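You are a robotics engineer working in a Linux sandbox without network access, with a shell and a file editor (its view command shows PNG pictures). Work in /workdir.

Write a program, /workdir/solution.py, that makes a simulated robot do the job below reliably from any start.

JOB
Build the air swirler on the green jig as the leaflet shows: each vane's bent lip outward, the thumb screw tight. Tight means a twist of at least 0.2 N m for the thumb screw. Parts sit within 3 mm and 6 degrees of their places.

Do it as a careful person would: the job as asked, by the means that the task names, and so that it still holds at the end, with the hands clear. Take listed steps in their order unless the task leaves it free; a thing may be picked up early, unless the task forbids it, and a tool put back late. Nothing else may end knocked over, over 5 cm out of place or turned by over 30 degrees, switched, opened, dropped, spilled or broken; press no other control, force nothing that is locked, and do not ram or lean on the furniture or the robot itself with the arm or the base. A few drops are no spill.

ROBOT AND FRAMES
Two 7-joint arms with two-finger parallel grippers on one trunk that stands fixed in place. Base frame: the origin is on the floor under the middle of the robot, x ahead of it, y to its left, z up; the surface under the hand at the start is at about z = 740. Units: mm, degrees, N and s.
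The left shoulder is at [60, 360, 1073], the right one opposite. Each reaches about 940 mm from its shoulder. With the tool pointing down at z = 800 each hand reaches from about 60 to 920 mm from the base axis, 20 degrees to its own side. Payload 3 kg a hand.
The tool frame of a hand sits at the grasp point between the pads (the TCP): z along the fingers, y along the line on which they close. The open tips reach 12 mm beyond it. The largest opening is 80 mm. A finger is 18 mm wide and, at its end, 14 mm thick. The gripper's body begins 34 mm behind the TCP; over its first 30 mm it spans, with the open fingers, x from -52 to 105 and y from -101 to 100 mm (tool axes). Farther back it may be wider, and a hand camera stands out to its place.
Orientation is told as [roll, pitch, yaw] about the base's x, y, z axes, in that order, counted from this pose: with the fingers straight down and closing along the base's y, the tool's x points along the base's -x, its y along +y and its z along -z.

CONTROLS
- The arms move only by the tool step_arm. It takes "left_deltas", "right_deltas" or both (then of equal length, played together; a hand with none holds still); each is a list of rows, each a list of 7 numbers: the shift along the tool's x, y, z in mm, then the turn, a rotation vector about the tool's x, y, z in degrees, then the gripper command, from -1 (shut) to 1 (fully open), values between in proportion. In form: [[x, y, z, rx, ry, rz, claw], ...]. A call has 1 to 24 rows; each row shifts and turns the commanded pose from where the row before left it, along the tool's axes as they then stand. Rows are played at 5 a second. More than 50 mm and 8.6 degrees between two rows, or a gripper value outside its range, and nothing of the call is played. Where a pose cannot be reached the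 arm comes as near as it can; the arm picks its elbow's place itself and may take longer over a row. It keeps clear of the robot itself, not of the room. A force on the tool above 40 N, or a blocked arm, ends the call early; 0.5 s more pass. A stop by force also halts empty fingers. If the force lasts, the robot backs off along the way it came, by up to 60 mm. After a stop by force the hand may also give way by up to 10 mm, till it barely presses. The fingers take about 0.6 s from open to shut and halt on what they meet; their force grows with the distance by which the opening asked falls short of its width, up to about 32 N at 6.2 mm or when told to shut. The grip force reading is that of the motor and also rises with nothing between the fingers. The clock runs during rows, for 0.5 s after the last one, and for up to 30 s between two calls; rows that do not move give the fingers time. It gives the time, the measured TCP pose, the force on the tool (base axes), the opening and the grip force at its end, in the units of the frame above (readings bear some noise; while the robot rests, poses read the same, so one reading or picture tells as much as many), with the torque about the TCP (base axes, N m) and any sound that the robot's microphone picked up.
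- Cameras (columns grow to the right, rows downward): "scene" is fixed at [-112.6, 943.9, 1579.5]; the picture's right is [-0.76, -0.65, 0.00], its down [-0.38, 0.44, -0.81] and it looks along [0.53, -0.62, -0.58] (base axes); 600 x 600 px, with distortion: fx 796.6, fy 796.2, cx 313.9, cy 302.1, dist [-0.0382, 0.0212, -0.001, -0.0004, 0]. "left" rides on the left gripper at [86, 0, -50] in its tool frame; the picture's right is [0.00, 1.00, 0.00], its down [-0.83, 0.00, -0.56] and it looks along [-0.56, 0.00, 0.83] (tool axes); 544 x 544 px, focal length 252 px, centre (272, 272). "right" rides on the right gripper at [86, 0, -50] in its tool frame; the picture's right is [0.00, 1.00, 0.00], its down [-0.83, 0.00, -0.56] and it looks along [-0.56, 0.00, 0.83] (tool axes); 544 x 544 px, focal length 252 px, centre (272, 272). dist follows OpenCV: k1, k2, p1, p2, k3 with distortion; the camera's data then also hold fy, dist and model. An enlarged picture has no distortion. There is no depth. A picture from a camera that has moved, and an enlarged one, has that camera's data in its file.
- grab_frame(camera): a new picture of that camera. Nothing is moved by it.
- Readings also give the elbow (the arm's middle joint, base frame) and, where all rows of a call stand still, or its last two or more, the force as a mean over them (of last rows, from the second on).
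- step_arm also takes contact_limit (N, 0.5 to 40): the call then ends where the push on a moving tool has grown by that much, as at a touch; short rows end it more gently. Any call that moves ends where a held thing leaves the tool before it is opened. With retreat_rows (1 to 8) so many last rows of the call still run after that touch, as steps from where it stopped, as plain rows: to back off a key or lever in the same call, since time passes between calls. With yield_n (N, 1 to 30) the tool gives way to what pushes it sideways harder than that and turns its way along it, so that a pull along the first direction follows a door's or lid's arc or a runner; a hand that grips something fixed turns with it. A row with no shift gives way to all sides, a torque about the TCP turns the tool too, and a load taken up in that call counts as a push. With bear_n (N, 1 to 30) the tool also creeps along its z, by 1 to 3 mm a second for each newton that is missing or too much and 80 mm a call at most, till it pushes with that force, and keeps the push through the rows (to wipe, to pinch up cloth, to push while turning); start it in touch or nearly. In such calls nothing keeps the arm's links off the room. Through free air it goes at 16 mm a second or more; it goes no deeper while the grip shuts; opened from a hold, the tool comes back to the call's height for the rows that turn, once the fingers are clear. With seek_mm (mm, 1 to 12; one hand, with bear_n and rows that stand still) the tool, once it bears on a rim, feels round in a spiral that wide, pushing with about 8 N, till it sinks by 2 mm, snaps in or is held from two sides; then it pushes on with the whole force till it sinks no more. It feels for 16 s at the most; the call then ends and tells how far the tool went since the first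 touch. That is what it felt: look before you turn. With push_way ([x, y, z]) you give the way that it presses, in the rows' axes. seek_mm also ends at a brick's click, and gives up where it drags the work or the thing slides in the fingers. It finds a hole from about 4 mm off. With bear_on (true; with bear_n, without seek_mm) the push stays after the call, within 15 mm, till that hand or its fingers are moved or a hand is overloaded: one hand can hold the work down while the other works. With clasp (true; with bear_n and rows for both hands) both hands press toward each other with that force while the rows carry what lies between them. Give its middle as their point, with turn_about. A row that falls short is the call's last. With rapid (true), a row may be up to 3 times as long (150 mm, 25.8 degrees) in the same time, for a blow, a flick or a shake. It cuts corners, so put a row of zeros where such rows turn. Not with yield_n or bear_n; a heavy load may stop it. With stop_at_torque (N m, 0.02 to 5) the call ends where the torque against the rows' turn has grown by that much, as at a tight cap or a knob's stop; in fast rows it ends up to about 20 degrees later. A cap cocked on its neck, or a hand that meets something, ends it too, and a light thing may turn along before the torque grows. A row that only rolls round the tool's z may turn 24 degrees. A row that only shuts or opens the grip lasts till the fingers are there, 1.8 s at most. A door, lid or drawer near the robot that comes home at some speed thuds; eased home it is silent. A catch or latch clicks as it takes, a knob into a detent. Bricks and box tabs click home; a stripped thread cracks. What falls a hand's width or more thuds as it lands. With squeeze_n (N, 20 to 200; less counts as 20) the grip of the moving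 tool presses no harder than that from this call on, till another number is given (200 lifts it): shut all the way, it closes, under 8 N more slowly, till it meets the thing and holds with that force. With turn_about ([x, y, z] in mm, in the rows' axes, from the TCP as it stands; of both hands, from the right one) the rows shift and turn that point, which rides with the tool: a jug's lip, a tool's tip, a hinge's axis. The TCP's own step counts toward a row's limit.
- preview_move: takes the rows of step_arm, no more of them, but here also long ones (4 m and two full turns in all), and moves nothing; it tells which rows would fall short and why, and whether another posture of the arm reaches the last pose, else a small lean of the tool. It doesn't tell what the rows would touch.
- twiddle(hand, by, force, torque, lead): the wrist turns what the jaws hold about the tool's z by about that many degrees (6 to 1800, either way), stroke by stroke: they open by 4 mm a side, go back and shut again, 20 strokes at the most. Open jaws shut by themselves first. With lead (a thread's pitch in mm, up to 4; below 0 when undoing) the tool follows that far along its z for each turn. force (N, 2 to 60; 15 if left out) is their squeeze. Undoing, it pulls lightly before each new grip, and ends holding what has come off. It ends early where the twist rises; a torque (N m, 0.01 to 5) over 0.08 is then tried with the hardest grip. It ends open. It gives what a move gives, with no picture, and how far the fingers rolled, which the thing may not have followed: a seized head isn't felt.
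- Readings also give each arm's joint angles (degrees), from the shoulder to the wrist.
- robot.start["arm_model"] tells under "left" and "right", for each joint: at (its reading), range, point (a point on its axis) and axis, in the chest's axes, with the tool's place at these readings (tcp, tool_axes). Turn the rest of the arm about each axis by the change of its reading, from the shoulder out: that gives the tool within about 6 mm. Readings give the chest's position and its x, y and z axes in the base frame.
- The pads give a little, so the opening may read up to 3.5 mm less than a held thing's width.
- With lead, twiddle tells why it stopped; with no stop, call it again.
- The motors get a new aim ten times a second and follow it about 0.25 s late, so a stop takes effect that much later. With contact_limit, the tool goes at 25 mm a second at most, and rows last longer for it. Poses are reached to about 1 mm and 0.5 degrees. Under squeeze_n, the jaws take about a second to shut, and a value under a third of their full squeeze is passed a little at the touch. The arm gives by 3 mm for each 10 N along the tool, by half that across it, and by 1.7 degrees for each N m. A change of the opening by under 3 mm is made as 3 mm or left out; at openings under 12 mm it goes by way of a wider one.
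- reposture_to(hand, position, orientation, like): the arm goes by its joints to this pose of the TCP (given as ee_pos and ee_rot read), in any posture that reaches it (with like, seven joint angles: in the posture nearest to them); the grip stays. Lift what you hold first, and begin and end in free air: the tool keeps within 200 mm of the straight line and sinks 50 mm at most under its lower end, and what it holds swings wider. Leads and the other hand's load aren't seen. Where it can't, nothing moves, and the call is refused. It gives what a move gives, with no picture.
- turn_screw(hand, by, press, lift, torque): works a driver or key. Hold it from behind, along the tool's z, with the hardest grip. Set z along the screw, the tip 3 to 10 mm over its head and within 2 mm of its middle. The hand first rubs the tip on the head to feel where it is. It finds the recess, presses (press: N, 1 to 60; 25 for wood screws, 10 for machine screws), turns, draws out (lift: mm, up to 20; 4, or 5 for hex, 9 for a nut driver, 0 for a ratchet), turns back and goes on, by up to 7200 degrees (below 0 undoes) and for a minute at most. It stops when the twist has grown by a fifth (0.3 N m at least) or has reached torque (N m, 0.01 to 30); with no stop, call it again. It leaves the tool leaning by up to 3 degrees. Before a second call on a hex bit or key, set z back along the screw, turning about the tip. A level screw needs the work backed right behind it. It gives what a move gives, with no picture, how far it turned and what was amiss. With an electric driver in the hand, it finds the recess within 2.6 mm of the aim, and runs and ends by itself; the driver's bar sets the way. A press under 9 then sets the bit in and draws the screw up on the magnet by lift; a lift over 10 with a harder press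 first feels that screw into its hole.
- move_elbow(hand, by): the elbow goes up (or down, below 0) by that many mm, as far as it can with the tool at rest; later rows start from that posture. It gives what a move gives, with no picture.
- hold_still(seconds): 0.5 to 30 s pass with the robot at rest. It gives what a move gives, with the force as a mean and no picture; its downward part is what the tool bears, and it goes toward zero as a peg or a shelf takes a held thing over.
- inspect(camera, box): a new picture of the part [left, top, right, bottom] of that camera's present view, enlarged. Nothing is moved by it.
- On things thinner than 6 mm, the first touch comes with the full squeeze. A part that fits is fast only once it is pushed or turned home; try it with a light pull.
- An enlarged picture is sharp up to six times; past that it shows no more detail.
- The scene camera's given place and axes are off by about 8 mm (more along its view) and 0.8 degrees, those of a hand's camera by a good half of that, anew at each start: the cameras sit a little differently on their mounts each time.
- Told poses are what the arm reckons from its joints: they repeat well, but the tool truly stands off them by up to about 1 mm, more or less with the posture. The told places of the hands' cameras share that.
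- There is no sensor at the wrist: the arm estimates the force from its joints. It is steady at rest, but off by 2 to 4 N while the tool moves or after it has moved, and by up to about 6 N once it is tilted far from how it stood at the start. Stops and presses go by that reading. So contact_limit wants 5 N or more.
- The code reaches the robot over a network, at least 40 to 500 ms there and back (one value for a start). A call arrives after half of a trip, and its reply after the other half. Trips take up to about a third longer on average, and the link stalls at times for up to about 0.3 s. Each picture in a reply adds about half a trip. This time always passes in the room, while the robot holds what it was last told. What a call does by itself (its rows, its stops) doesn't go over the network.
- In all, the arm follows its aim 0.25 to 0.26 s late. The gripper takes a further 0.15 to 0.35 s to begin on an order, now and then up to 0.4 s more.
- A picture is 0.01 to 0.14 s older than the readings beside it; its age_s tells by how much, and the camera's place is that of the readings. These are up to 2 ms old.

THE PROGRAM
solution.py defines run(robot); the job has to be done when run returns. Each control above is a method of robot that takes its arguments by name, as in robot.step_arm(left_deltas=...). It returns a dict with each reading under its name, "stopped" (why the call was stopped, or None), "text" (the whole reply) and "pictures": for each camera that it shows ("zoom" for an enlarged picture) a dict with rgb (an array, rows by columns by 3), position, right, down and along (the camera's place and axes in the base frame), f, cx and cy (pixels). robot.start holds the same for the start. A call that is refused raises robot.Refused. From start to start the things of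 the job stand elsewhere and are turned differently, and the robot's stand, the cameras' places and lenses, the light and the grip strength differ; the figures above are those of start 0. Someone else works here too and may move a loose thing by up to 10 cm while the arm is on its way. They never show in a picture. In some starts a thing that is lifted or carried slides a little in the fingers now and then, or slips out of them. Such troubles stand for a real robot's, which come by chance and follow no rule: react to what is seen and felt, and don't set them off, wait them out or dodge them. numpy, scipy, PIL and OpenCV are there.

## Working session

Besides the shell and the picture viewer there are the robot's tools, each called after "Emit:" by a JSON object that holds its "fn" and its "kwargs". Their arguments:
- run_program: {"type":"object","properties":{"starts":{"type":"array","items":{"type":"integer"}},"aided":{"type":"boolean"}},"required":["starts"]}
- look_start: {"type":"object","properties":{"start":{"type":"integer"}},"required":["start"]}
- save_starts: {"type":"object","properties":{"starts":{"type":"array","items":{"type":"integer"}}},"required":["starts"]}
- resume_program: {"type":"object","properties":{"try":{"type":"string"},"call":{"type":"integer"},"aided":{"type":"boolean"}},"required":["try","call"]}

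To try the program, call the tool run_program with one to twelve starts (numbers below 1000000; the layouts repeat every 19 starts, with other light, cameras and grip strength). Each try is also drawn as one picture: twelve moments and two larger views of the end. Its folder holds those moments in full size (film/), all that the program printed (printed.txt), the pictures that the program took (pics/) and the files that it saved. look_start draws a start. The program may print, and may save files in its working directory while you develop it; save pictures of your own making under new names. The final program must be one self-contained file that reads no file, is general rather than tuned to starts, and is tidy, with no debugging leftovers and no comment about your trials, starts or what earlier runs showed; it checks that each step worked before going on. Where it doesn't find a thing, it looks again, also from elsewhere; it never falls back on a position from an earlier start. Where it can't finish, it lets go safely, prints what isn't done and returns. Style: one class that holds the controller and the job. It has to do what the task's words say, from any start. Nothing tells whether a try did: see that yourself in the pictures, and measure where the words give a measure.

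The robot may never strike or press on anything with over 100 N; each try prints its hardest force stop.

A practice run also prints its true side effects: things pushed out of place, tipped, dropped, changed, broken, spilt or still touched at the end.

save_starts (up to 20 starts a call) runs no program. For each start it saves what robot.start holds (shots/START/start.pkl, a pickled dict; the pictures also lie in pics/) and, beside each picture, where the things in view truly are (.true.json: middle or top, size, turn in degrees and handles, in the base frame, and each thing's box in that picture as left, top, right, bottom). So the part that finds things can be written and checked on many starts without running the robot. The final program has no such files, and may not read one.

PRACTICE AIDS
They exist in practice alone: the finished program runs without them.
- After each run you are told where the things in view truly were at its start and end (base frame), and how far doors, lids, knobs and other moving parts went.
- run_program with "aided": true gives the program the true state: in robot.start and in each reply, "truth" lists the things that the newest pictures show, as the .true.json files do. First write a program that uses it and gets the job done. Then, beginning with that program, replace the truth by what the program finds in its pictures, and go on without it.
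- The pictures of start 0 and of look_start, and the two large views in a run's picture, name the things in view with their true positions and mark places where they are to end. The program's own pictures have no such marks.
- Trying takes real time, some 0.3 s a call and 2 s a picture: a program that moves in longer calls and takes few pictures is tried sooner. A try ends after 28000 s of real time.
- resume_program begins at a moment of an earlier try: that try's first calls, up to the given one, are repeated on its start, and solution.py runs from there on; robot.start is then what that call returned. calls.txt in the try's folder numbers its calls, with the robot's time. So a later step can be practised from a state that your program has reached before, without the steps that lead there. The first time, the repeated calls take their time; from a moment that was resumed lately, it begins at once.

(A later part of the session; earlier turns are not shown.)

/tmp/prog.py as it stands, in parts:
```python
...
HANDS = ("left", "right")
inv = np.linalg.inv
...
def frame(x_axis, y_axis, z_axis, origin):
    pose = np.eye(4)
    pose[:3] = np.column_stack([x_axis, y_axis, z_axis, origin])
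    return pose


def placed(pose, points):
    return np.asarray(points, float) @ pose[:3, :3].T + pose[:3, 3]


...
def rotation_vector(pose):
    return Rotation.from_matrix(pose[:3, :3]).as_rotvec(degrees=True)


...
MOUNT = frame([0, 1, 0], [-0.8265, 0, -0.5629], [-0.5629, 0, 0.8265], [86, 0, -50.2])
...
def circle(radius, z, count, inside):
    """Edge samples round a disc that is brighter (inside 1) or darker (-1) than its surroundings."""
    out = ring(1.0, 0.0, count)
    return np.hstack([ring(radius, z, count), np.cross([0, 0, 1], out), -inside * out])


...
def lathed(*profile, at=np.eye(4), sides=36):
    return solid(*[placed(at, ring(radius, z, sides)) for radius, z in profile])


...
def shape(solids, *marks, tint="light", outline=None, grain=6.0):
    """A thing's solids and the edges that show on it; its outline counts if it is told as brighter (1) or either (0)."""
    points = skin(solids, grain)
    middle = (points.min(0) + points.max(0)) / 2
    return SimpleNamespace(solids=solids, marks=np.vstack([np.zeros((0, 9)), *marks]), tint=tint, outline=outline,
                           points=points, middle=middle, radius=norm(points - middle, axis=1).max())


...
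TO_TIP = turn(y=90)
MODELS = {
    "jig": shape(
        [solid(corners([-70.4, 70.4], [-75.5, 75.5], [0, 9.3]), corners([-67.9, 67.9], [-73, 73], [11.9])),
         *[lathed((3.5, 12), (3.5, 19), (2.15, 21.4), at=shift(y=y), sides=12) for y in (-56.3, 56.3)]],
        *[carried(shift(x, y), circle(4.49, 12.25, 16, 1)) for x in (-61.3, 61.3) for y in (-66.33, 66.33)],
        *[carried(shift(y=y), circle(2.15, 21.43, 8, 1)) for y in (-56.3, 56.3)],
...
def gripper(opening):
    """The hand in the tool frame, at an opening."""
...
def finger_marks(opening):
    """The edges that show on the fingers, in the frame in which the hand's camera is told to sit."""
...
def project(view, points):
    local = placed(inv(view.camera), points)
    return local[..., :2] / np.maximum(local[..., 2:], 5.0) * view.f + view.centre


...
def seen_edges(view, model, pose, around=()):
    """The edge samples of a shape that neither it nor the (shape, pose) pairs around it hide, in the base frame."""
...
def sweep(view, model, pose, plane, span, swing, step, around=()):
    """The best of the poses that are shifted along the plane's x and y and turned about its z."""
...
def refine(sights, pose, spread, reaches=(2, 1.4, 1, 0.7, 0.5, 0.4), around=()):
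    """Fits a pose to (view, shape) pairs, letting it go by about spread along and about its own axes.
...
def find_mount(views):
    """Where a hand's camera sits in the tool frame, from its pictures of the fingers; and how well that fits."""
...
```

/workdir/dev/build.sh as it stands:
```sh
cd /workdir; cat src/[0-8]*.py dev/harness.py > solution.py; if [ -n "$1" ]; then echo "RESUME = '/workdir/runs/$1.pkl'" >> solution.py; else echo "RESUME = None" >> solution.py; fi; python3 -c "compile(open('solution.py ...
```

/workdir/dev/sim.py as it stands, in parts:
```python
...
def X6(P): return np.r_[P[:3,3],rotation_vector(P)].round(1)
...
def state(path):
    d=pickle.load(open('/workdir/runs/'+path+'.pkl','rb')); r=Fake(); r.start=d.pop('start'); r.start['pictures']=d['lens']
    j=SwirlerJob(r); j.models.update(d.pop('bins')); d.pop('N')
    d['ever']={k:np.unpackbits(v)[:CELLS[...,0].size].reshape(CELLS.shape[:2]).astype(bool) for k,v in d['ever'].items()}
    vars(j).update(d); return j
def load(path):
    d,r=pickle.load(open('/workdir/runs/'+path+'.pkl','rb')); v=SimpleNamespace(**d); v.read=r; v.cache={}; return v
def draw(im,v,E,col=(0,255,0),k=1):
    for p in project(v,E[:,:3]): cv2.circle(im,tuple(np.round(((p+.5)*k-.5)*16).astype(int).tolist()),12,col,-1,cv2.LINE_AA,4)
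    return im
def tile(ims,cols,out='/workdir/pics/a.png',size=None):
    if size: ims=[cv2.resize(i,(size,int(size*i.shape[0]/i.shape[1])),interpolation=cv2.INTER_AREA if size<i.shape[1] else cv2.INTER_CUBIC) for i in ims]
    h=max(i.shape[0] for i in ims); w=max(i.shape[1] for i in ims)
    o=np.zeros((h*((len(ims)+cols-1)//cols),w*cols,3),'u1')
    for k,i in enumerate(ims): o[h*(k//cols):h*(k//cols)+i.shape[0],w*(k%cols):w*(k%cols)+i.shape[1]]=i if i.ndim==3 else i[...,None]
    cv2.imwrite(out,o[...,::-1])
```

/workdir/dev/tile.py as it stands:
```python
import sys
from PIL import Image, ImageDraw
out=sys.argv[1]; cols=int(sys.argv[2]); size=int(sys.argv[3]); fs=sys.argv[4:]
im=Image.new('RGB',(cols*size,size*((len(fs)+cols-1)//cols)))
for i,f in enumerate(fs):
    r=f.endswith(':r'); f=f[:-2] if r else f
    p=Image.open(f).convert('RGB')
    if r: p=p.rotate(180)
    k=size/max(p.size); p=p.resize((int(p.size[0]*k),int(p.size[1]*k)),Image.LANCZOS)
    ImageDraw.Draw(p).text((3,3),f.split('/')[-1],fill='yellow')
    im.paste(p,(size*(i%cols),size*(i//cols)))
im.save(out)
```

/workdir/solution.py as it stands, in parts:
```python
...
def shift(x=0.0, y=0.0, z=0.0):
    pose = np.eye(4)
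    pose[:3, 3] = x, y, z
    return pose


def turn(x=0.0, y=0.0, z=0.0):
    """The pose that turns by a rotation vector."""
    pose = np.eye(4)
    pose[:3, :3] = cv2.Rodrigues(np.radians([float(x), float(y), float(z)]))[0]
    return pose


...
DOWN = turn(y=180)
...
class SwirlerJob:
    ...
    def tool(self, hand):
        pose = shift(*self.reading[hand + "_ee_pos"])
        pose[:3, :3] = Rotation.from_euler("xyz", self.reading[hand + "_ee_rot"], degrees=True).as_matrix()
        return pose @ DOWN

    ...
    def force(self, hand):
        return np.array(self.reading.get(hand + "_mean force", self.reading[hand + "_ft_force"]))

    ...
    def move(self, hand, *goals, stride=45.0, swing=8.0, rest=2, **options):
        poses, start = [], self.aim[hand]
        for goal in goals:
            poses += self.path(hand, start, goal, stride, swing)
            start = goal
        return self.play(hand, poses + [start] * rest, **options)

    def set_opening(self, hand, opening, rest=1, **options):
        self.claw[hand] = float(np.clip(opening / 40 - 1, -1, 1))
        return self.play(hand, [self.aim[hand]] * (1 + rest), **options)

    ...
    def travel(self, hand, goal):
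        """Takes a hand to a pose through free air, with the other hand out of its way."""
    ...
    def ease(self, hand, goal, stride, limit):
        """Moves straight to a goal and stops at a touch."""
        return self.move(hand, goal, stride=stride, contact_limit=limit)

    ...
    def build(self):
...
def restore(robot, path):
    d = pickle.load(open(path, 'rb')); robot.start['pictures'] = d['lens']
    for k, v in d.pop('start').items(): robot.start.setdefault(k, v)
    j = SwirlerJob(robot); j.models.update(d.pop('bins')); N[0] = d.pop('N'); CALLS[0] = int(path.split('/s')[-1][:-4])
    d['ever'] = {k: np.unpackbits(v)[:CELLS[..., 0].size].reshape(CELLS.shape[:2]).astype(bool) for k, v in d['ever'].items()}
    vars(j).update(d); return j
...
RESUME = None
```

```bash
cd /workdir/runs && for r in 014_start19 014_start23 014_start26 014_start28 014_start20; do echo $r; grep -B2 -E "< lower" $r/log.txt | grep -E "offset|lower" | awk '{printf "%s ", $0} /lower/{print ""}' | sed -E 's/ +/ /g; s/cpu.*//' | cut -c1-70 | head -12 | awk '{$1="";$2="";print}' | sed -E 's/ [0-9]+ c[0-9]+ < lower//; s/offset//' | tr '\n' ';'; echo; grep "> lower" $r/log.txt | head -12 | sed -E 's/.*lower (.).* (\[.*\]).*/\1\2/' | tr '\n' ';'; echo; done
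```

```text
014_start19
   [-0.51 -0.13 -0.78] True;   [-0.42 -0.04 0.98] True;   [-0.22 0.36 1.02] True;   [-0.39 0.26 0.1 ] True;   [ 0.52 -0.3 9.17] False;   [ 0.42 -0.44 10.52] False;   [ 0.62 -0.1 10.85] False;   [-0.44 -0.67 12.44] False;   [-0.81 -0.25 9.23] False;
l[ 0.3 -0.  39.2];l[ 1.2 -0.1 34. ];l[-1.5  0.1 34.5];r[-2.1 -0.4 33.9];l[ 3.2  0.3 33.8];l[ 3.5  0.3 32.5];l[ 3.8  0.4 32.5];l[ 5.2 -0.1 30.7];l[ 3.3  0.1 33.1];
014_start23
   [0.33 0.23 0.32] True;   [ 0.65 -0.34 1.66] True;   [-0.04 0.54 -0.11] True;   [0.52 0.1 0.88] True;   [0.12 0.36 0.45] True;   [-0.14 0.01 1.1 ] True;   [-0.29 -0.04 1.13] True;   [ 0.74 -0.12 0.43] True;   [-0.12 0.35 0.44] True;   [ 0.47 -0.05 0.83] True;   [-0.49 0.46 1.13] True;
l[ 6.  -0.1 37.9];l[-12.8   0.7  37.9];r[ 2.9  0.1 32.5];l[ 5.6  0.2 33.3];r[-2.6 -0.3 33.2];l[11.5 -0.6 36.7];l[-0.4  0.1 33.1];r[-2.7  0.1 34.4];l[ 5.9  0.1 34.3];r[-2.4 -0.  34.4];l[ 5.4  0.2 34.1];
014_start26
   [ 0.16 -0.27 0.55] True;   [-0.03 -0.18 0.67] True;   [ 0.4 -0.19 0.76] True;   [ 0.7 -0.63 0.68] True;   [-0.49 0.46 1.34] True;   [-0.18 -0.55 0.77] True;   [ 0.06 -0.1 1.33] True;   [-0.08 -0.21 1.19] True;   [ 0.14 -0.13 1.43] True;   [0.03 0.32 2.51] True;
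r[-0.   0.8 39.1];r[ 2.6  0.8 33. ];r[ 2.2  0.8 32.5];r[-2.   0.4 32.7];r[-0.4 -0.1 33.4];r[-2.3  0.2 34.3];r[-1.6  0.6 35.5];l[ 0.5 -0.1 16.1];l[-2.9 -0.1 18.6];r[23.5  0.3 32.3];
014_start28
   [-0.35 -0.41 0.6 ] True;   [ 0.32 -0.1 0.62] True;   [ 0.61 -0.14 7.62] False;   [ 0.13 -0.46 7.29] False;   [1.02 0.28 8.42] False;   [1.09 0.75 8.58] False;   [ 0.24 -0.81 7.18] False;   [0.73 0.46 8.5 ] False;
l[ 0.2 -0.2 38.7];l[-4.6 -0.4 35.1];r[-4.7 -0.1 33. ];r[-4.1  0.2 32.9];r[-2.6  0.4 32.9];r[-2.6  0.4 32.9];r[-2.6  0.4 32.9];r[-2.6  0.4 32.9];
014_start20
   [ 0.25 -0.31 0.42] True;   [0.25 0.2 0.71] True;   [ 0.07 -0.17 0.64] True;   [ 0.23 -0.4 0.87] True;   [-0.36 0.14 0.54] True;   [-0.42 -0.06 1.15] True;   [0.27 0.61 1.12] True;   [0.52 0.03 1.63] True;   [0.37 0.52 1.77] True;   [-0.52 -0.34 0.23] 372 c240 offset [0.37 0.66 0.36] 3;
l[ 0.1 -0.1 38.8];l[ 1.4 -0.  33.2];l[ 1.   0.2 32.3];l[-1.6  0.1 32.4];r[ 1.  -0.8 32.4];l[-1.6  0.1 32.2];l[-1.5 -0.1 32.6];l[-0.4 -0.4 15.6];r[ 0.5 -1.1 19. ];r[ 2.2 14.9  2.9];
```

```bash
cd /workdir/runs && awk '/plan shroud/{f=1} f' 014_start23/log.txt | cut -c1-150 | head -12; echo; awk '/plan thumb/{f=1} f' 014_start20/log.txt | grep -E "^ +[0-9]+ c" | cut -c1-330 | grep -v offset | head -50; echo;  awk '/plan thumb/{f=1} f' 014_start26/log.txt | grep -E "^ +[0-9]+ c" | cut -c1-200 | grep -v offset | tail -32
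```

```text
  547 c262 > plan shroud plate [96] (<800 69 798 h-30 l0> <800 69 798 h30 l0> <800 69 798 h90 l0> <800 69 798 h150 l0> <800 69 798 h-150 l0> <800 69 7
  547 c262 < plan (left grip<-0 0 17 h135 l10> <800 69 798 h30 l0>) cpu 0.1
  547 c262 > take left shroud plate grip<-0 0 17 h135 l10>
  553 c265   fit v58 shroud plate q1.00 d -1.0 -1.2 -1.8 -0.1 -0.0 -0.1 <830 413 738 h-4 l0>
  553 c265 < take False cpu 0.1
  553 c265 > plan shroud plate [96] (<800 69 798 h-30 l0> <800 69 798 h30 l0> <800 69 798 h90 l0> <800 69 798 h150 l0> <800 69 798 h-150 l0> <800 69 7
  553 c265 < plan (left grip<-0 0 17 h135 l10> <800 69 798 h30 l0>) cpu 0.1
  553 c265 > take left shroud plate grip<-0 0 17 h135 l10>
  556 c267   fit v59 shroud plate q1.00 d -0.0 0.1 -1.8 -0.2 -0.0 -0.0 <830 413 738 h-4 l0>
  556 c267 < take False cpu 0.1
  556 c267 > plan shroud plate [96] (<800 69 798 h-30 l0> <800 69 798 h30 l0> <800 69 798 h90 l0> <800 69 798 h150 l0> <800 69 798 h-150 l0> <800 69 7
  556 c267 < plan (left grip<-0 0 17 h135 l10> <800 69 798 h30 l0>) cpu 0.1

  345 c223 > plan thumb screw (grip<-2 0 2 h-0 l45> grip<-3 0 2 h-0 l55>) [24]
  345 c223 < plan None cpu 0.0
  345 c223 > lay_screw_anew
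  345 c223 > plan thumb screw [24] (<620 -100 754 h0 l0>)
  345 c223 < plan (right grip<16 -0 3 h-90 l0> <620 -100 754 h0 l0>) cpu 0.0
  345 c223 > take right thumb screw grip<16 -0 3 h-90 l0>
  350 c226   fit v53 thumb screw q0.83 d -2.0 2.1 -0.1 0.0 -0.1 -0.8 <678 -68 754 h-96 l0>
  356 c229   eased [676.8 -82.6 757.1] F [ 1.35  0.37 -0.22] open 58.2
  359 c231 < take True cpu 0.1
  359 c231 > seat right thumb screw None <620 -100 754 h0 l0> 0
  363 c233   fit v54 thumb screw q0.73 d 0.7 -2.1 0.6 0.0 2.0 3.2 <621 -101 769 h3 l2>
  363 c233   fit v54 thumb screw q0.81 d 0.6 -2.0 0.5 -6.7 1.9 3.4 <621 -101 769 h3 l7>
  363 c233 > lower right <635 -99 757 h-93 l7> 0 [ 2.2 14.9  2.9] 7.0
  372 c240 < lower True cpu 0.0
  376 c243 < seat None cpu 0.2
  376 c243 < lay_screw_anew None cpu 0.4
  376 c243 > plan thumb screw (grip<-2 0 2 h-0 l45> grip<-3 0 2 h-0 l55>) [24]
  376 c243 < plan (left grip<-2 0 2 h-0 l45> <651 120 850 h120 l90>) cpu 0.0
  376 c243 > take left thumb screw grip<-2 0 2 h-0 l45>
  389 c248   fit v55 thumb screw q0.88 d 0.4 3.9 0.3 0.0 0.4 -3.6 <620 -96 754 h-4 l0>
  395 c251   eased [618.1 -96.4 757.5] F [0.38 0.15 1.32] open 41.9
  398 c253 < take True cpu 0.2
  398 c253 > seat left thumb screw flame cone <0 0 40 h120 l90> 11.0
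  405 c255   call step_arm None | left hand out of reach, approached as far as the arm can: row 5 (row 5: joint 5, 7 at its end (1 is at the shoulder); short by 7.0 mm and 6.0 degrees) left joints allow a turn about the tool's z of: [0.0, -360.0]
  406 c256   call step_arm None | left hand out of reach, approached as far as the arm can: row 2 (row 2: joint 5, 7 at its end (1 is at the shoulder); short by 7.0 mm and 7.0 degrees) left joints allow a turn about the tool's z of: [0.0, -360.0]
  407 c257   call step_arm None | left hand out of reach, approached as far as the arm can: row 2 (row 2: joint 5, 7 at its end (1 is at the shoulder); short by 7.0 mm and 7.0 degrees) left joints allow a turn about the tool's z of: [0.0, -360.0]
  407 c257 ! seat RuntimeError('the left hand did not get where it should')
  407 c257 Traceback (most recent call last):

  367 c225 > plan thumb screw (grip<-2 0 2 h-0 l45> grip<-3 0 2 h-0 l55>) [24]
  367 c225 < plan (right grip<-2 0 2 h-0 l45> <699 19 850 h-105 l90>) cpu 0.0
  367 c225 > take right thumb screw grip<-2 0 2 h-0 l45>
  377 c229   fit v54 thumb screw q0.87 d -0.5 1.3 0.3 0.0 0.3 -0.2 <542 -283 754 h106 l0>
  384 c232   eased [ 542.7 -284.9  759.1] F [-3.03  0.25  4.17] open 41.6
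  387 c234 < take True cpu 0.2
  387 c234 > seat right thumb screw flame cone <0 0 40 h150 l90> 11.0
  393 c237   fit v55 thumb screw q0.70 d -0.6 -0.8 -1.0 0.0 0.3 0.8 <699 20 879 h13 l90>
  393 c237   fit v55 thumb screw q0.72 d -0.6 -0.7 -1.4 -0.0 -0.7 0.6 <699 20 879 h-60 l89>
  393 c237   fit v55 flame cone q0.09 d 0.8 -4.4 0.5 -0.0 0.0 0.0 <703 21 810 h105 l0>
  393 c237 > lower right <699 13 852 h-106 l45> 11.0 [23.5  0.3 32.3] 7.0
  401 c241   eased [698.6  13.3 854.4] F [-2.38  1.47  3.22] open 26.3
  401 c241 < lower True cpu 0.0
  405 c244 < seat None cpu 0.3
  405 c244 > seated right thumb screw
  405 c245   fit v56 flame cone q0.00 d -3.6 -1.4 0.0 0.0 -0.0 -0.0 <702 16 810 h105 l0>
  405 c245   fit v56 thumb screw q0.95 d 0.9 -0.1 0.5 0.0 1.4 -0.1 <699 19 849 h81 l89>
  405 c245 < seated True cpu 0.1
  405 c245 > tighten
  409 c247   fit v57 flame cone q0.18 d -0.4 -3.6 -0.0 -0.0 0.0 0.0 <703 20 810 h105 l0>
  409 c247   fit v57 thumb screw q0.91 d 1.6 -0.2 -0.9 0.0 -0.2 0.7 <699 20 848 h-29 l90>
  481 c252   call twiddle None | fingers rolled: 1060.0 strokes: 7
  481 c252 time_s: 480.9
  542 c253   call twiddle None | fingers rolled: 900.0 strokes: 6
  542 c253 time_s: 542.5
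  579 c254   call twiddle it turns too hard, or the strokes slip, at about 0.29 N m | fingers rolled: 251.0 strokes: 4 stopped: it turns too hard, or the strokes slip, at about 0.29 N m
  579 c254 time_s: 579.2
  583 c258 < tighten None cpu 0.3
  590 c260 END
```

```bash
cd /workdir && python3 dev/tile.py pics/a.png 3 500 runs/014_start26/v05{2,3,5,6,7,8}.jpg
```

```text
(no output)
```

View /workdir/pics/a.png

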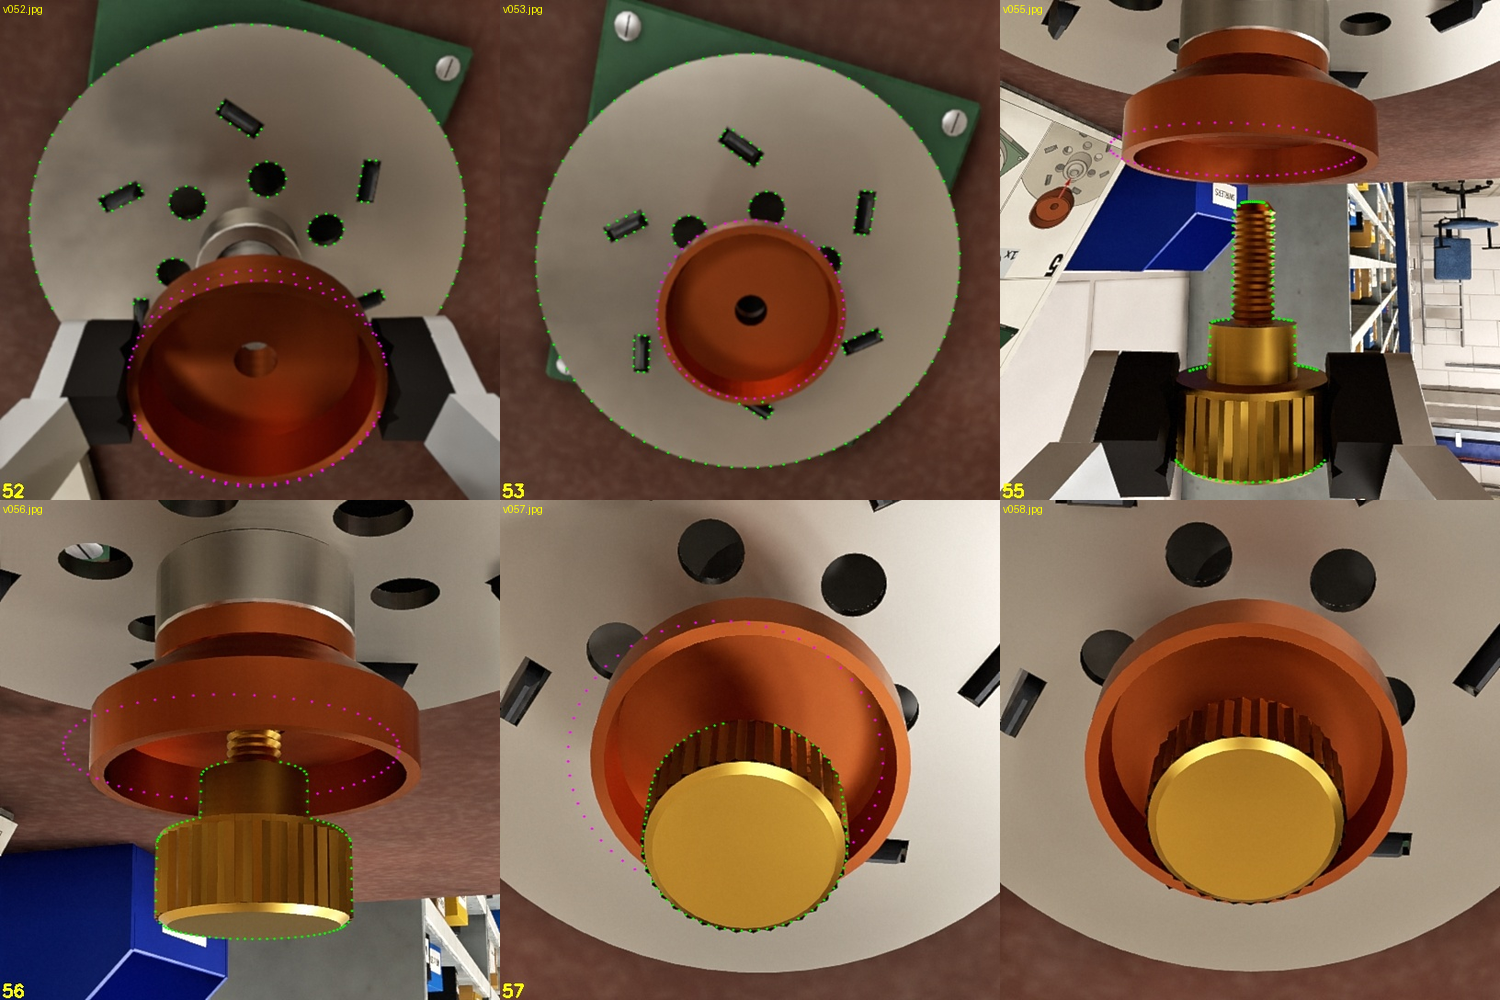

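```bash
cd /workdir && ls runs/014_start19/s*.pkl | xargs -n1 basename | tr '\n' ' '; grep -h "left the tool" runs/014_start24/log.txt | cut -c1-120; grep -B3 "left the tool" runs/014_start24/log.txt | cut -c1-100 | head -3
cat > dev/mk.sh <<'E'
# usage: mk.sh EXPFILE RUN/sNN : build with an experiment's run()
cd /workdir; sh dev/build.sh $2; cat dev/$1 >> solution.py; python3 -c "compile(open('solution.py').read(),'s','exec')"
E
cat > dev/exp.py <<'E'
def run(robot):
    j = JOB[0] = restore(robot, RESUME)
    for h,spots in (('left',[(620,260,0),(620,260,180)]),('right',[(620,-120,0)])):
        for x,y,yaw in spots:
            j.set_opening(h,0,rest=0)
            P=shift(x,y,752)@turn(z=yaw)@DOWN
            j.travel(h,shift(z=25)@P); j.ease(h,shift(z=6)@P,5,10); f0=j.force(h)
            out=[]
            for dz in (3,2,1,0,-1,-2,-3,-4,-5):
                j.move(h,shift(z=dz)@P); out.append((round(j.tool(h)[2,3],1),round(j.force(h)[2]-f0[2],1)))
                if out[-1][1]>12: break
            print(h,yaw,[tuple(map(float,o)) for o in out])
            j.move(h,shift(z=40)@P)
E
sh dev/mk.sh exp.py 014_start19/s48
```

```text
s104.pkl s123.pkl s48.pkl s67.pkl s86.pkl   221 c147   call step_arm stopped in row 4 (left hand): the held thing left the tool; the commanded pose is now the mea
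  216 c144   eased [ 586.4 -177.4  783.3] F [-0.06 -0.36 -2.28] open 14.6
  219 c146 < take True cpu 0.3
  219 c146 > seat left vane 3 back plate <-9 -40 10 h-50 l0> 7.4
```

Emit:
{"fn": "resume_program", "kwargs": {"try": "014_start19", "call": 48}}

```text
start 19: the program ran to its end; ended at 123 s after 43 calls; force stops 0; side effects: none; picture: runs/015_start19/film.png
truly, at the start (base frame, mm): back plate middle [502.0, 135.0, 773.0], turned 143.0 degrees; swirl vane middle [482.0, -109.0, 769.0], turned 25.0 degrees; swirl vane middle [497.0, -141.0, 769.0], turned 25.0 degrees; swirl vane middle [513.0, -174.0, 769.0], turned 25.0 degrees; swirl vane middle [528.0, -206.0, 769.0], turned 25.0 degrees; swirl vane middle [543.0, -239.0, 769.0], turned 25.0 degrees; swirl vane middle [559.0, -271.0, 769.0], turned 25.0 degrees; shroud plate middle [577.0, 441.0, 747.0], turned 116.0 degrees; flame cone middle [773.0, -108.0, 750.0], turned -2.0 degrees; thumb screw middle [793.0, 106.0, 754.0], turned -111.0 degrees; swirler leaflet middle [941.0, 87.0, 873.0], turned -86.0 degrees; screw block middle [720.0, -250.0, 754.0], turned -90.0 degrees; vane comb middle [518.0, -194.0, 745.0], turned -65.0 degrees
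truly, at the end (base frame, mm): back plate middle [502.0, 135.0, 773.0], turned 143.0 degrees; swirl vane middle [482.0, -109.0, 769.0], turned 25.0 degrees; swirl vane middle [497.0, -141.0, 769.0], turned 25.0 degrees; swirl vane middle [513.0, -174.0, 769.0], turned 25.0 degrees; swirl vane middle [528.0, -206.0, 769.0], turned 25.0 degrees; swirl vane middle [543.0, -239.0, 769.0], turned 25.0 degrees; swirl vane middle [559.0, -271.0, 769.0], turned 25.0 degrees; shroud plate middle [577.0, 441.0, 747.0], turned 116.0 degrees; flame cone middle [773.0, -108.0, 750.0], turned -2.0 degrees; thumb screw middle [793.0, 106.0, 754.0], turned -111.0 degrees; vane comb middle [518.0, -194.0, 745.0], turned -65.0 degrees; screw block middle [720.0, -250.0, 754.0], turned -90.0 degrees; swirler leaflet middle [941.0, 87.0, 873.0], turned -86.0 degrees
left 0 [(755.5, 0.8), (754.1, 0.6), (753.0, 1.0), (752.6, 2.2), (752.6, 3.4), (752.6, 5.7), (752.6, 8.0), (752.6, 10.3), (752.6, 12.5)]
left 180 [(755.7, -0.2), (754.6, -0.8), (753.6, -1.3), (752.7, -1.6), (752.5, 0.4), (752.5, 3.5), (752.5, 5.9), (752.5, 8.3), (752.5, 10.6)]
right 0 [(755.1, 0.6), (754.1, 0.6), (753.1, 0.9), (752.6, 2.1), (752.6, 4.1), (752.6, 5.6), (752.6, 7.8), (752.6, 10.0), (752.6, 12.2)]
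```

```bash
cd /workdir/dev && cat > c6.py <<'E'
from sim import *
for run,ids in (('014_start19',(1,2,3,30,31,32,34,35,37,43,44)),('014_start20',(1,2,3,29,30,31,32,33))):
  for i in ids:
    v=load(f'{run}/v{i:03d}'); m=inv(v.tool)@v.camera
    if i<4: m=find_mount([load(f'{run}/v{k:03d}') for k in (1,2,3)])[0]
    w=SimpleNamespace(**{**vars(v),'camera':np.eye(4)}); p0=inv(m)@MOUNT
    p,q=refine([(w,finger_marks(v.opening))],p0,[4,4,8,.01,.01,.01],(2,1.5,1.2,1,.8,.6,.4,.3,.3))
    print(run,i,v.hand,v.opening,round(v.f),v.centre.round(),round(q,2),X6(inv(p)@MOUNT@inv(MOUNT))[:3])
E
python3 c6.py
```

```text
014_start19 1 left 3.5 842 [ 273. -147.] 1.0 [  5.    2.4 -12.2]
014_start19 2 left 79.9 921 [ 836. -187.] 1.0 [  4.9   2.4 -12.2]
014_start19 3 left 79.9 921 [-293. -187.] 1.0 [  5.1   2.4 -12.2]
014_start19 30 left 45.9 642 [287. 388.] 0.0 [  5.    2.4 -12.3]
014_start19 31 left 25.7 366 [261. 268.] 0.94 [  5.    2.3 -12.7]
014_start19 32 left 45.6 526 [241. 412.] 0.0 [  5.    2.4 -12.3]
014_start19 34 left 2.7 592 [417. 185.] 0.89 [  5.    2.1 -12.9]
014_start19 35 left 14.6 680 [406. 315.] 1.0 [  5.    2.3 -12.3]
014_start19 37 left 2.7 426 [179. 302.] 0.96 [  5.1   2.1 -13. ]
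014_start19 43 left 2.7 597 [423. 193.] 0.91 [  5.    2.1 -12.9]
014_start19 44 left 2.7 592 [424. 192.] 0.92 [  5.    2.1 -12.8]
014_start20 1 left 2.1 842 [ 273. -147.] 0.94 [ 1.8  3.  -1.9]
014_start20 2 left 79.8 921 [ 836. -187.] 0.98 [ 1.9  3.2 -1.4]
014_start20 3 left 79.8 921 [-293. -187.] 0.92 [ 1.7  3.2 -1.4]
014_start20 29 left 14.8 426 [459. 324.] 1.0 [ 1.8  3.3 -1.1]
014_start20 30 left 2.6 543 [410. 182.] 0.91 [ 1.8  3.3 -1.2]
014_start20 31 left 14.8 648 [397. 325.] 0.97 [ 1.8  3.2 -1.5]
014_start20 32 left 14.8 365 [393. 316.] 0.91 [ 1.8  3.2 -1.6]
014_start20 33 left 2.6 545 [408. 174.] 0.92 [ 1.8  3.3 -1.2]
```

```bash
cd /workdir/runs; for r in 014_start19 014_start20; do grep -E "eased|fit v.* comb q|> lower" $r/log.txt | cut -c1-110 | sed -n '4,22p'; done
```

```text
   70 c55   eased [502.3 133.5 777. ] F [ 0.07 -0.12  0.23] open 45.9
   75 c59 > lower left <651 18 791 h105 l0> 9.5 [ 0.3 -0.  39.2] 2.8
   82 c63   eased [650.9  18.2 790.2] F [-1.46 -0.15 -4.11] open 25.7
   91 c70   fit v33 comb q0.96 d -0.4 -2.8 -1.7 0.3 -0.1 0.2 <517 -194 738 h-65 l0>
   98 c73   eased [ 523.6 -212.1  783.2] F [-0.08  0.48 -0.94] open 14.6
  108 c78 > lower left <613 31 794 h-140 l0> 7.4 [ 1.2 -0.1 34. ] 2.8
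  115 c82   eased [612.5  30.8 794.9] F [-1.03  1.07  1.45] open 2.7
  122 c88   fit v36 comb q1.00 d 1.0 1.9 -1.6 -0.4 -0.0 -0.1 <519 -194 738 h-65 l0>
  128 c91   eased [ 479.2 -113.1  782.9] F [0.3  0.83 0.51] open 14.6
  135 c95 > lower left <623 -10 794 h100 l1> 7.4 [-1.5  0.1 34.5] 2.8
  143 c100   eased [622.6  -9.8 795.2] F [-1.73  0.4   1.41] open 2.7
  155 c108   fit v39 comb q1.00 d -0.1 -1.9 0.6 0.1 0.1 0.1 <518 -195 741 h-65 l0>
  162 c111   eased [ 554.2 -276.8  785.1] F [0.19 0.48 0.52] open 15.4
  167 c115 > lower right <661 -18 797 h160 l1> 7.4 [-2.1 -0.4 33.9] 2.8
  174 c119   eased [660.1 -17.6 797.2] F [-0.91 -1.19  1.84] open 2.7
  189 c127   fit v42 comb q1.00 d -0.2 -0.8 -2.6 0.0 0.1 -0.1 <517 -195 737 h-65 l0>
  195 c130   eased [ 507.2 -179.4  783.2] F [-0.84 -0.64  0.49] open 14.6
  205 c136 > lower left <643 57 794 h161 l0> 7.4 [ 3.2  0.3 33.8] 2.8
  211 c140   eased [643.1  56.7 802.7] F [-0.5  0.6 -0.2] open 2.7
   70 c55 > lower left <650 120 791 h120 l0> 9.5 [ 0.1 -0.1 38.8] 2.8
   76 c59   eased [650.2 119.7 791.3] F [ 0.14 -0.28 -1.87] open 26.0
   89 c67   fit v29 comb q1.00 d -1.3 1.4 -0.5 0.1 -0.1 -0.0 <492 -77 740 h-126 l0>
   96 c71   eased [ 437.1 -149.2  783.9] F [0.33 0.04 1.63] open 14.8
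  106 c76 > lower left <639 158 796 h161 l0> 7.4 [ 1.4 -0.  33.2] 2.8
  113 c80   eased [639.1 158.3 796.3] F [-0.37  0.24  5.28] open 2.6
  124 c87   fit v32 comb q1.00 d -0.1 -0.2 -0.5 0.1 0.0 -0.0 <492 -77 740 h-126 l0>
  131 c90   eased [ 458.6 -120.   783.2] F [-0.22  0.84  0.35] open 14.8
  139 c94 > lower left <678 150 795 h101 l0> 7.4 [ 1.   0.2 32.3] 2.8
  148 c101   eased [677.7 149.3 795.4] F [-1.45  1.15  4.19] open 2.6
  155 c107   fit v35 comb q1.00 d 0.7 -1.1 -0.3 -0.2 -0.1 0.0 <490 -77 740 h-126 l0>
  163 c111   eased [542.   -2.9 783.5] F [0.09 0.8  0.76] open 14.8
  169 c115 > lower left <689 110 795 h-140 l0> 7.4 [-1.6  0.1 32.4] 2.8
  179 c122   eased [689.3 110.  795.5] F [-0.26  0.64  4.86] open 2.6
  194 c130   fit v38 comb q1.00 d -1.4 1.6 0.3 -0.0 -0.0 0.2 <492 -77 740 h-126 l0>
  201 c133   eased [522.2 -31.  784.2] F [ 1.5  -0.04  2.  ] open 15.1
  208 c137 > lower right <611 130 796 h-140 l1> 7.4 [ 1.  -0.8 32.4] 2.8
  216 c142   eased [610.9 130.4 796.2] F [1.08 1.72 2.4 ] open 2.6
  228 c149   fit v41 comb q0.99 d 1.1 -1.5 -0.4 -0.1 0.0 -0.2 <490 -77 740 h-126 l0>
```

```bash
cd /workdir/dev && cat > c6.py <<'E'
from sim import *
for run in ('014_start19','014_start20','014_start23','014_start26'):
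  j=state(sorted(glob.glob(f'/workdir/runs/{run}/s*.pkl'))[0][14:-4])
  for i in (1,4,30,34):
    v=load(f'{run}/v{i:03d}'); j.reading=v.read['read']
    print(run,i,v.hand,X6(inv(MOUNT)@inv(j.tool(v.hand))@v.tool@MOUNT))
for s in range(6):
    st=pickle.load(open(f'/workdir/shots/{s}/start.pkl','rb')); j.reading=st
    print(s,[X6(inv(j.tool(h))@frame(*[st['pictures'][h][k] for k in ('right','down','along','position')])) for h in HANDS])
E
python3 c6.py
```

```text
014_start19 1 left [-0.2  0.1  3.9  0.   0.   0. ]
014_start19 4 right [-0.3 -0.2  0.   0.  -0.  -0.1]
014_start19 30 left [ 0.2 -0.2  3.8  0.1  0.  -0. ]
014_start19 34 left [-0.3 -0.3  3.6 -0.   0.1 -0. ]
014_start20 1 left [ 0.3  0.   0.8  0.  -0.1  0.1]
014_start20 4 right [ 0.3  0.7  0.1  0.  -0.1  0.1]
014_start20 30 left [ 0.2 -0.4  0.6  0.  -0.1 -0. ]
014_start20 34 left [ 0.2 -0.6  0.4 -0.1 -0.1  0. ]
014_start23 1 left [ 0.1 -0.3  1.8 -0.   0.  -0. ]
014_start23 4 right [-0.3 -0.8 -0.1 -0.   0.1 -0.1]
014_start23 30 left [-0.  -0.2  1.9  0.1  0.   0. ]
014_start23 34 left [ 0.2 -0.4  1.3  0.   0.   0. ]
014_start26 1 left [-0.1 -0.2  0.7  0.  -0.  -0. ]
014_start26 4 right [ 0.2 -0.6 -0.5  0.   0.  -0. ]
014_start26 30 right [-0.2  0.4  0.1  0.  -0.   0. ]
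014_start26 34 right [ 0.5  0.5 -0.3  0.1  0.1 -0.1]
0 [array([ 86.1,   0. , -49.7, -26.9, -26.9,  87. ]), array([ 85.2,   0.4, -50.3, -26.9, -26.9,  87. ])]
1 [array([ 86.2,  -0.2, -49.8, -26.8, -26.7,  87. ]), array([ 86.5,  -0.6, -50.4, -26.8, -26.7,  87. ])]
2 [array([ 86.5,  -0. , -49.4, -26.8, -26.7,  87.1]), array([ 86.6,  -0.6, -50.3, -26.8, -26.8,  87.1])]
3 [array([ 86.4,  -0.1, -49.8, -26.8, -26.8,  87.1]), array([ 85.9,   0.8, -50.4, -26.9, -26.8,  87.1])]
4 [array([ 85.9,   0.1, -49.6, -26.8, -26.9,  87.1]), array([ 85.8,  -0.7, -50.4, -26.8, -26.8,  87.1])]
5 [array([ 86.2,   0.1, -49.7, -26.8, -26.8,  87.1]), array([ 86. ,   0.9, -50.2, -26.8, -26.8,  87.2])]
```

```bash
cd /workdir/dev && cat > c6.py <<'E'
from sim import *
for run in ('014_start19','014_start20','014_start23','014_start26'):
  j=state(sorted(glob.glob(f'/workdir/runs/{run}/s*.pkl'))[0][14:-4]); R={h:[] for h in HANDS}
  for f in sorted(glob.glob(f'/workdir/runs/{run}/v*.pkl')):
    v=load(f[14:-4]); j.reading=v.read['read']; D=inv(j.tool(v.hand))@v.tool
    R[v.hand].append(np.r_[D[:3,3],rotation_vector(D), (v.tool-j.tool(v.hand))[:3,3]])
  j.reading=j.robot.start
  for h in HANDS:
    p=j.lens[h]; D=inv(j.tool(h))@frame(p['right'],p['down'],p['along'],p['position'])@inv(MOUNT)
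    print(run,h,'start',X6(D),'mean',np.mean(R[h],0).round(1)[:6],'sd',np.std(R[h],0).round(2))
E
python3 c6.py; cat ../start0/pics/000_left.json | tr -d ' \n' | cut -c1-600
```

```text
014_start19 left start [-1.9  0.   3.5 -0.  -0.  -0. ] mean [-1.9  0.   3.4 -0.   0.  -0. ] sd [0.15 0.25 0.18 0.03 0.03 0.02 0.89 0.73 0.21]
014_start19 right start [ 0.4 -0.8  0.1 -0.  -0.  -0. ] mean [ 0.3 -0.5  0.  -0.   0.  -0. ] sd [0.19 0.22 0.19 0.04 0.02 0.02 0.11 0.2  0.17]
014_start20 left start [0.1 0.1 0.8 0.1 0.  0.1] mean [0.1 0.1 0.7 0.  0.  0.1] sd [0.22 0.17 0.14 0.03 0.03 0.02 0.17 0.11 0.13]
014_start20 right start [-0.7 -0.1 -0.   0.1 -0.   0.1] mean [-0.2 -0.5 -0.   0.   0.1  0.1] sd [0.45 0.52 0.24 0.03 0.04 0.04 0.28 0.2  0.19]
014_start23 left start [-0.5  0.2  1.9 -0.  -0.  -0.1] mean [-0.6  0.1  1.6 -0.   0.  -0. ] sd [0.2  0.13 0.24 0.05 0.05 0.03 0.3  0.39 0.24]
014_start23 right start [ 0.7  0.3 -0.1 -0.  -0.  -0.1] mean [ 0.4  0.1  0.  -0.   0.  -0. ] sd [0.64 0.19 0.25 0.06 0.07 0.03 0.22 0.2  0.21]
014_start26 left start [ 0.2  0.1  0.6 -0.   0.1  0. ] mean [ 0.2 -0.   0.6 -0.   0.  -0. ] sd [0.23 0.09 0.1  0.03 0.02 0.02 0.13 0.13 0.09]
014_start26 right start [ 1.   0.3 -0.1  0.   0.1  0. ] mean [ 0.4  0.4  0.1 -0.   0.1 -0. ] sd [0.4  0.4  0.21 0.04 0.04 0.03 0.23 0.21 0.21]
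{"position":[592.2,140.6,1082.3],"right":[-0.0007,1.0,0.0004],"down":[0.8254,0.0003,0.5646],"along":[0.5646,0.0008,-0.8254],"f":252.4,"cx":272.0,"cy":272.0,"age_s":0.035}
```

```bash
cd /workdir/dev && cat > c6.py <<'E'
from sim import *
ims=[]
for run,i in (('014_start28',40),('014_start19',40),('014_start19',37)):
    v=load(f'{run}/v{i:03d}'); pl=v.read['place']; name=[n for n in pl if pl[n][0] in HANDS][0]
    P=v.tool@pl[name][1]; px=project(v,placed(P,MODELS['vane'].points)); c=((px.min(0)+px.max(0))/2).astype(int); k=3
    im=cv2.resize(np.clip(255*(v.rgb/255.)**0.55,0,255).astype('u1'),None,fx=k,fy=k,interpolation=cv2.INTER_CUBIC)
    im2=draw(im.copy(),v,seen_edges(v,MODELS['vane'],P,[(gripper(3),v.tool)]),k=k)
    for a in (im,im2):
        a=cv2.copyMakeBorder(a,500,500,500,500,0); ims.append(a[c[1]*k+50:c[1]*k+950,c[0]*k+500-130:c[0]*k+500+130])
tile(ims,6)
E
python3 c6.py
```

```text
(no output)
```

View /workdir/pics/a.png

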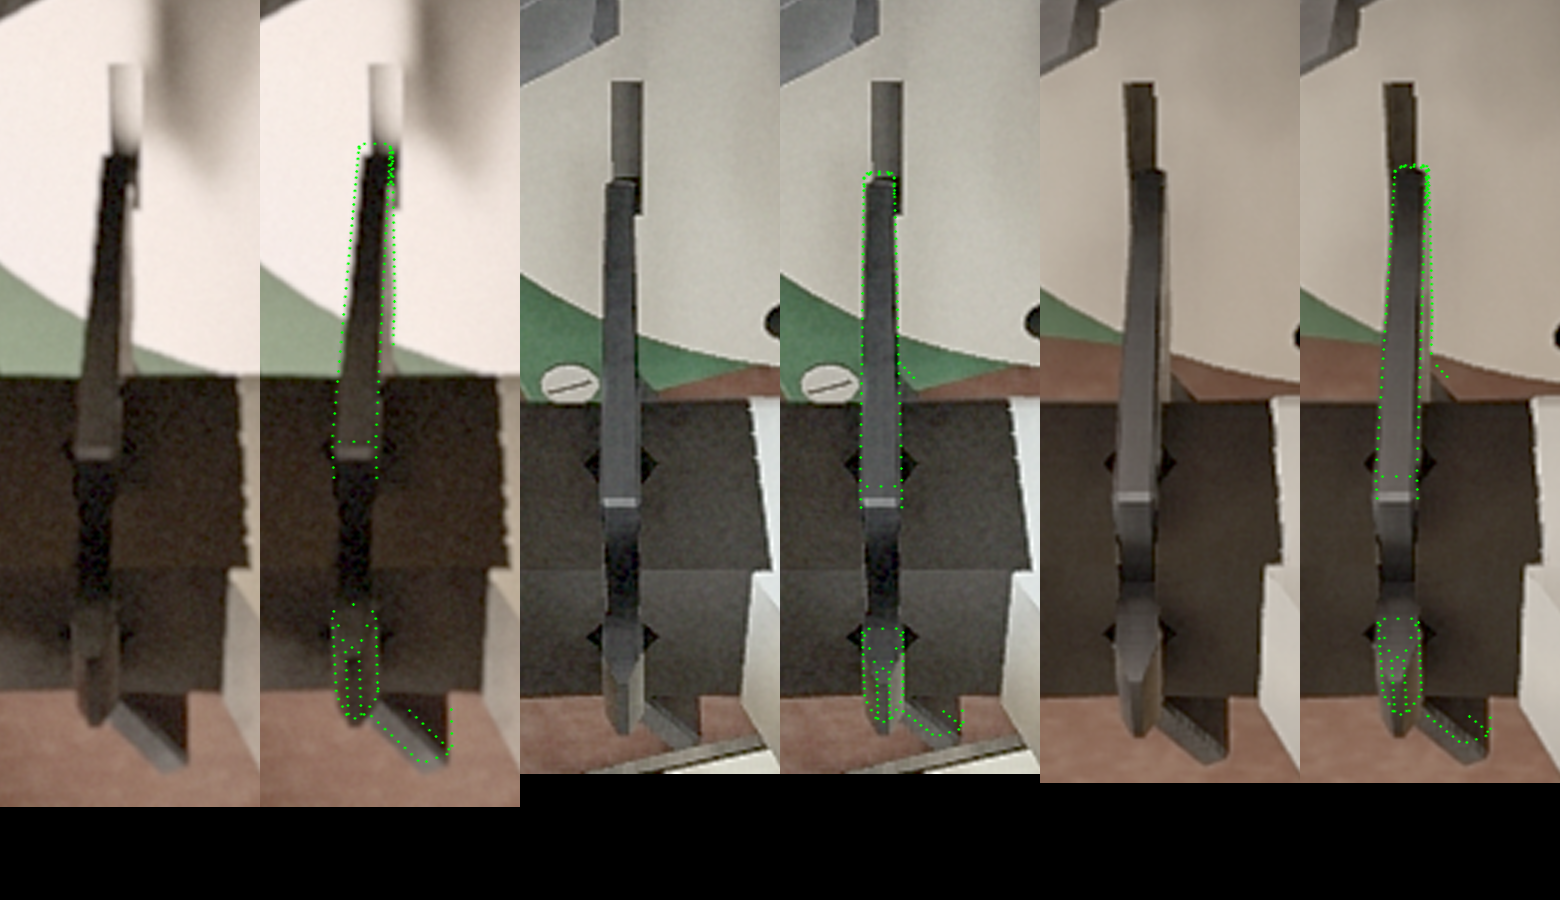

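```bash
cd /workdir/dev && for r in 20 26; do awk '/plan shroud/{f=1} /plan thumb/{f=0} f' ../runs/014_start$r/log.txt | grep -E "fit|eased" | cut -c1-110; done; cat > c6.py <<'E'
from sim import *
cone=shape([lathed((14.5,5.3),(24.13,10.6),(24.13,21.15)),lathed((13,0),(13,5.4))],circle(24.13,21.15,60,0),circle(22,21.15,50,0),outline=0)
ims=[]
for run,i,P in (('014_start26',55,None),('014_start26',56,None),('014_start26',57,None),('014_start26',53,None),('014_start26',52,'h'),('014_start26',51,'t')):
    v=load(f'{run}/v{i:03d}'); pl=v.read['place']
    P=shift(699.5,19.7,813.5) if P is None else v.tool@pl['flame cone'][1] if P=='h' else pl['flame cone'][1]
    ar=[(gripper(round(v.opening)),v.tool)]
    if i in (56,57): ar.append((MODELS['thumb screw'],shift(699.3,19.5,849)@TO_TIP))
    P=sweep(v,cone,P,shift(*P[:3,3]),4,0,1,ar)
    P,q=refine([(v,cone)],P,[3,3,3,2,2,.01],around=ar); print(i,round(q,2),X6(P))
    ims.append(draw(v.rgb.copy(),v,seen_edges(v,cone,P,ar)))
tile(ims,3,size=500)
E
python3 c6.py
```

```text
  286 c189   fit v47 shroud plate q1.00 d -1.2 -0.3 -0.3 -0.0 -0.0 -0.0 <703 492 740 h-1 l0>
  293 c192   eased [702.3 492.2 756.1] F [ 0.13 -0.13  0.99] open 47.6
  299 c196   fit v48 shroud plate q0.93 d -0.5 0.0 0.8 -0.1 0.1 -0.1 <651 122 833 h-30 l0>
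  299 c196   fit v48 back plate q1.00 d -0.3 -0.6 0.1 0.0 0.0 0.1 <650 120 752 h-30 l0>
  307 c200   eased [650.9 120.2 815.3] F [0.49 0.03 3.35] open 28.9
  312 c204   fit v49 back plate q0.73 d 0.1 0.3 -0.0 -0.0 0.0 -0.0 <650 120 752 h-30 l0>
  312 c204   fit v49 shroud plate q0.99 d 0.0 0.1 1.3 0.0 0.0 0.1 <650 120 799 h-30 l0>
  322 c208   fit v50 flame cone q1.00 d 2.7 1.8 0.2 0.0 -0.0 -0.0 <762 -222 740 h0 l0>
  328 c211   eased [ 762.8 -221.3  759.4] F [ 0.85 -1.45 -0.11] open 64.0
  334 c215   fit v51 flame cone q0.73 d 1.1 0.3 0.4 0.2 -0.2 0.0 <652 121 832 h0 l0>
  334 c215   fit v51 flame cone q0.50 d 0.3 7.4 6.0 16.4 -0.8 -0.1 <651 128 838 h-0 l16>
  334 c215   fit v51 shroud plate q0.98 d 0.4 0.8 2.3 0.0 -0.0 0.5 <651 120 800 h-30 l0>
  340 c219   eased [650.4 121.5 833. ] F [ 0.92 -0.13  2.49] open 48.4
  345 c223   fit v52 shroud plate q0.98 d 0.3 0.1 1.9 -0.0 -0.1 -0.1 <651 120 800 h-30 l0>
  345 c223   fit v52 flame cone q0.37 d 0.3 0.6 0.7 0.1 -0.2 -0.0 <652 121 813 h0 l0>
  302 c187   fit v48 shroud plate q1.00 d -0.7 -0.6 -0.0 -0.1 -0.0 -0.0 <733 400 740 h-11 l0>
  309 c190   eased [733.5 399.5 756.1] F [-1.   -2.29  0.87] open 47.5
  315 c194   fit v49 shroud plate q0.86 d -0.3 0.1 0.1 -0.0 0.1 -0.0 <699 20 832 h-30 l0>
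  315 c194   fit v49 back plate q1.00 d 0.4 -0.3 0.3 -0.0 0.1 0.0 <700 20 752 h-30 l0>
  324 c198   eased [699.8  18.9 815.6] F [-2.67 -1.41 -1.42] open 28.9
  329 c202   fit v50 back plate q0.63 d -0.1 -0.2 0.0 0.0 0.0 0.0 <699 19 752 h-30 l0>
  329 c202   fit v50 shroud plate q0.99 d -0.0 -0.5 1.3 -0.0 0.1 -0.1 <699 19 799 h-30 l0>
  335 c205   fit v51 flame cone q0.97 d 0.1 0.4 -0.5 0.0 -0.0 0.0 <836 64 740 h0 l0>
  344 c210   eased [834.   63.9 758.3] F [-0.1  -1.12  0.74] open 63.8
  352 c214   fit v52 flame cone q0.52 d 0.5 0.1 0.0 0.2 0.6 -0.0 <699 20 833 h105 l1>
  352 c214   fit v52 flame cone q0.46 d -0.4 0.1 -0.8 0.2 4.4 -0.0 <700 19 833 h105 l4>
  352 c214   fit v52 shroud plate q0.98 d 0.1 -0.4 1.5 -0.0 0.1 0.0 <699 19 800 h-30 l0>
  363 c221   eased [700.1  16.8 831.7] F [-2.13 -0.7   0.5 ] open 48.4
  367 c225   fit v53 shroud plate q0.97 d 0.0 0.2 1.1 -0.0 -0.0 -0.1 <699 19 799 h-30 l0>
  367 c225   fit v53 flame cone q0.27 d 0.4 0.1 -0.7 0.1 0.5 0.0 <699 20 810 h105 l0>
55 0.65 [698.8  17.5 813.2  -0.   -0.2  -0. ]
56 0.57 [698.8  18.3 813.   -0.8   0.3   0. ]
57 0.93 [699.   19.9 812.9   0.9  -0.1   0. ]
53 0.96 [699.7  18.8 812.2  -0.3   0.3   0. ]
52 0.77 [699.4  19.8 833.4  -0.1  -0.2 104.8]
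51 0.96 [835.6  63.6 739.4   0.1   0.5  -0. ]
```

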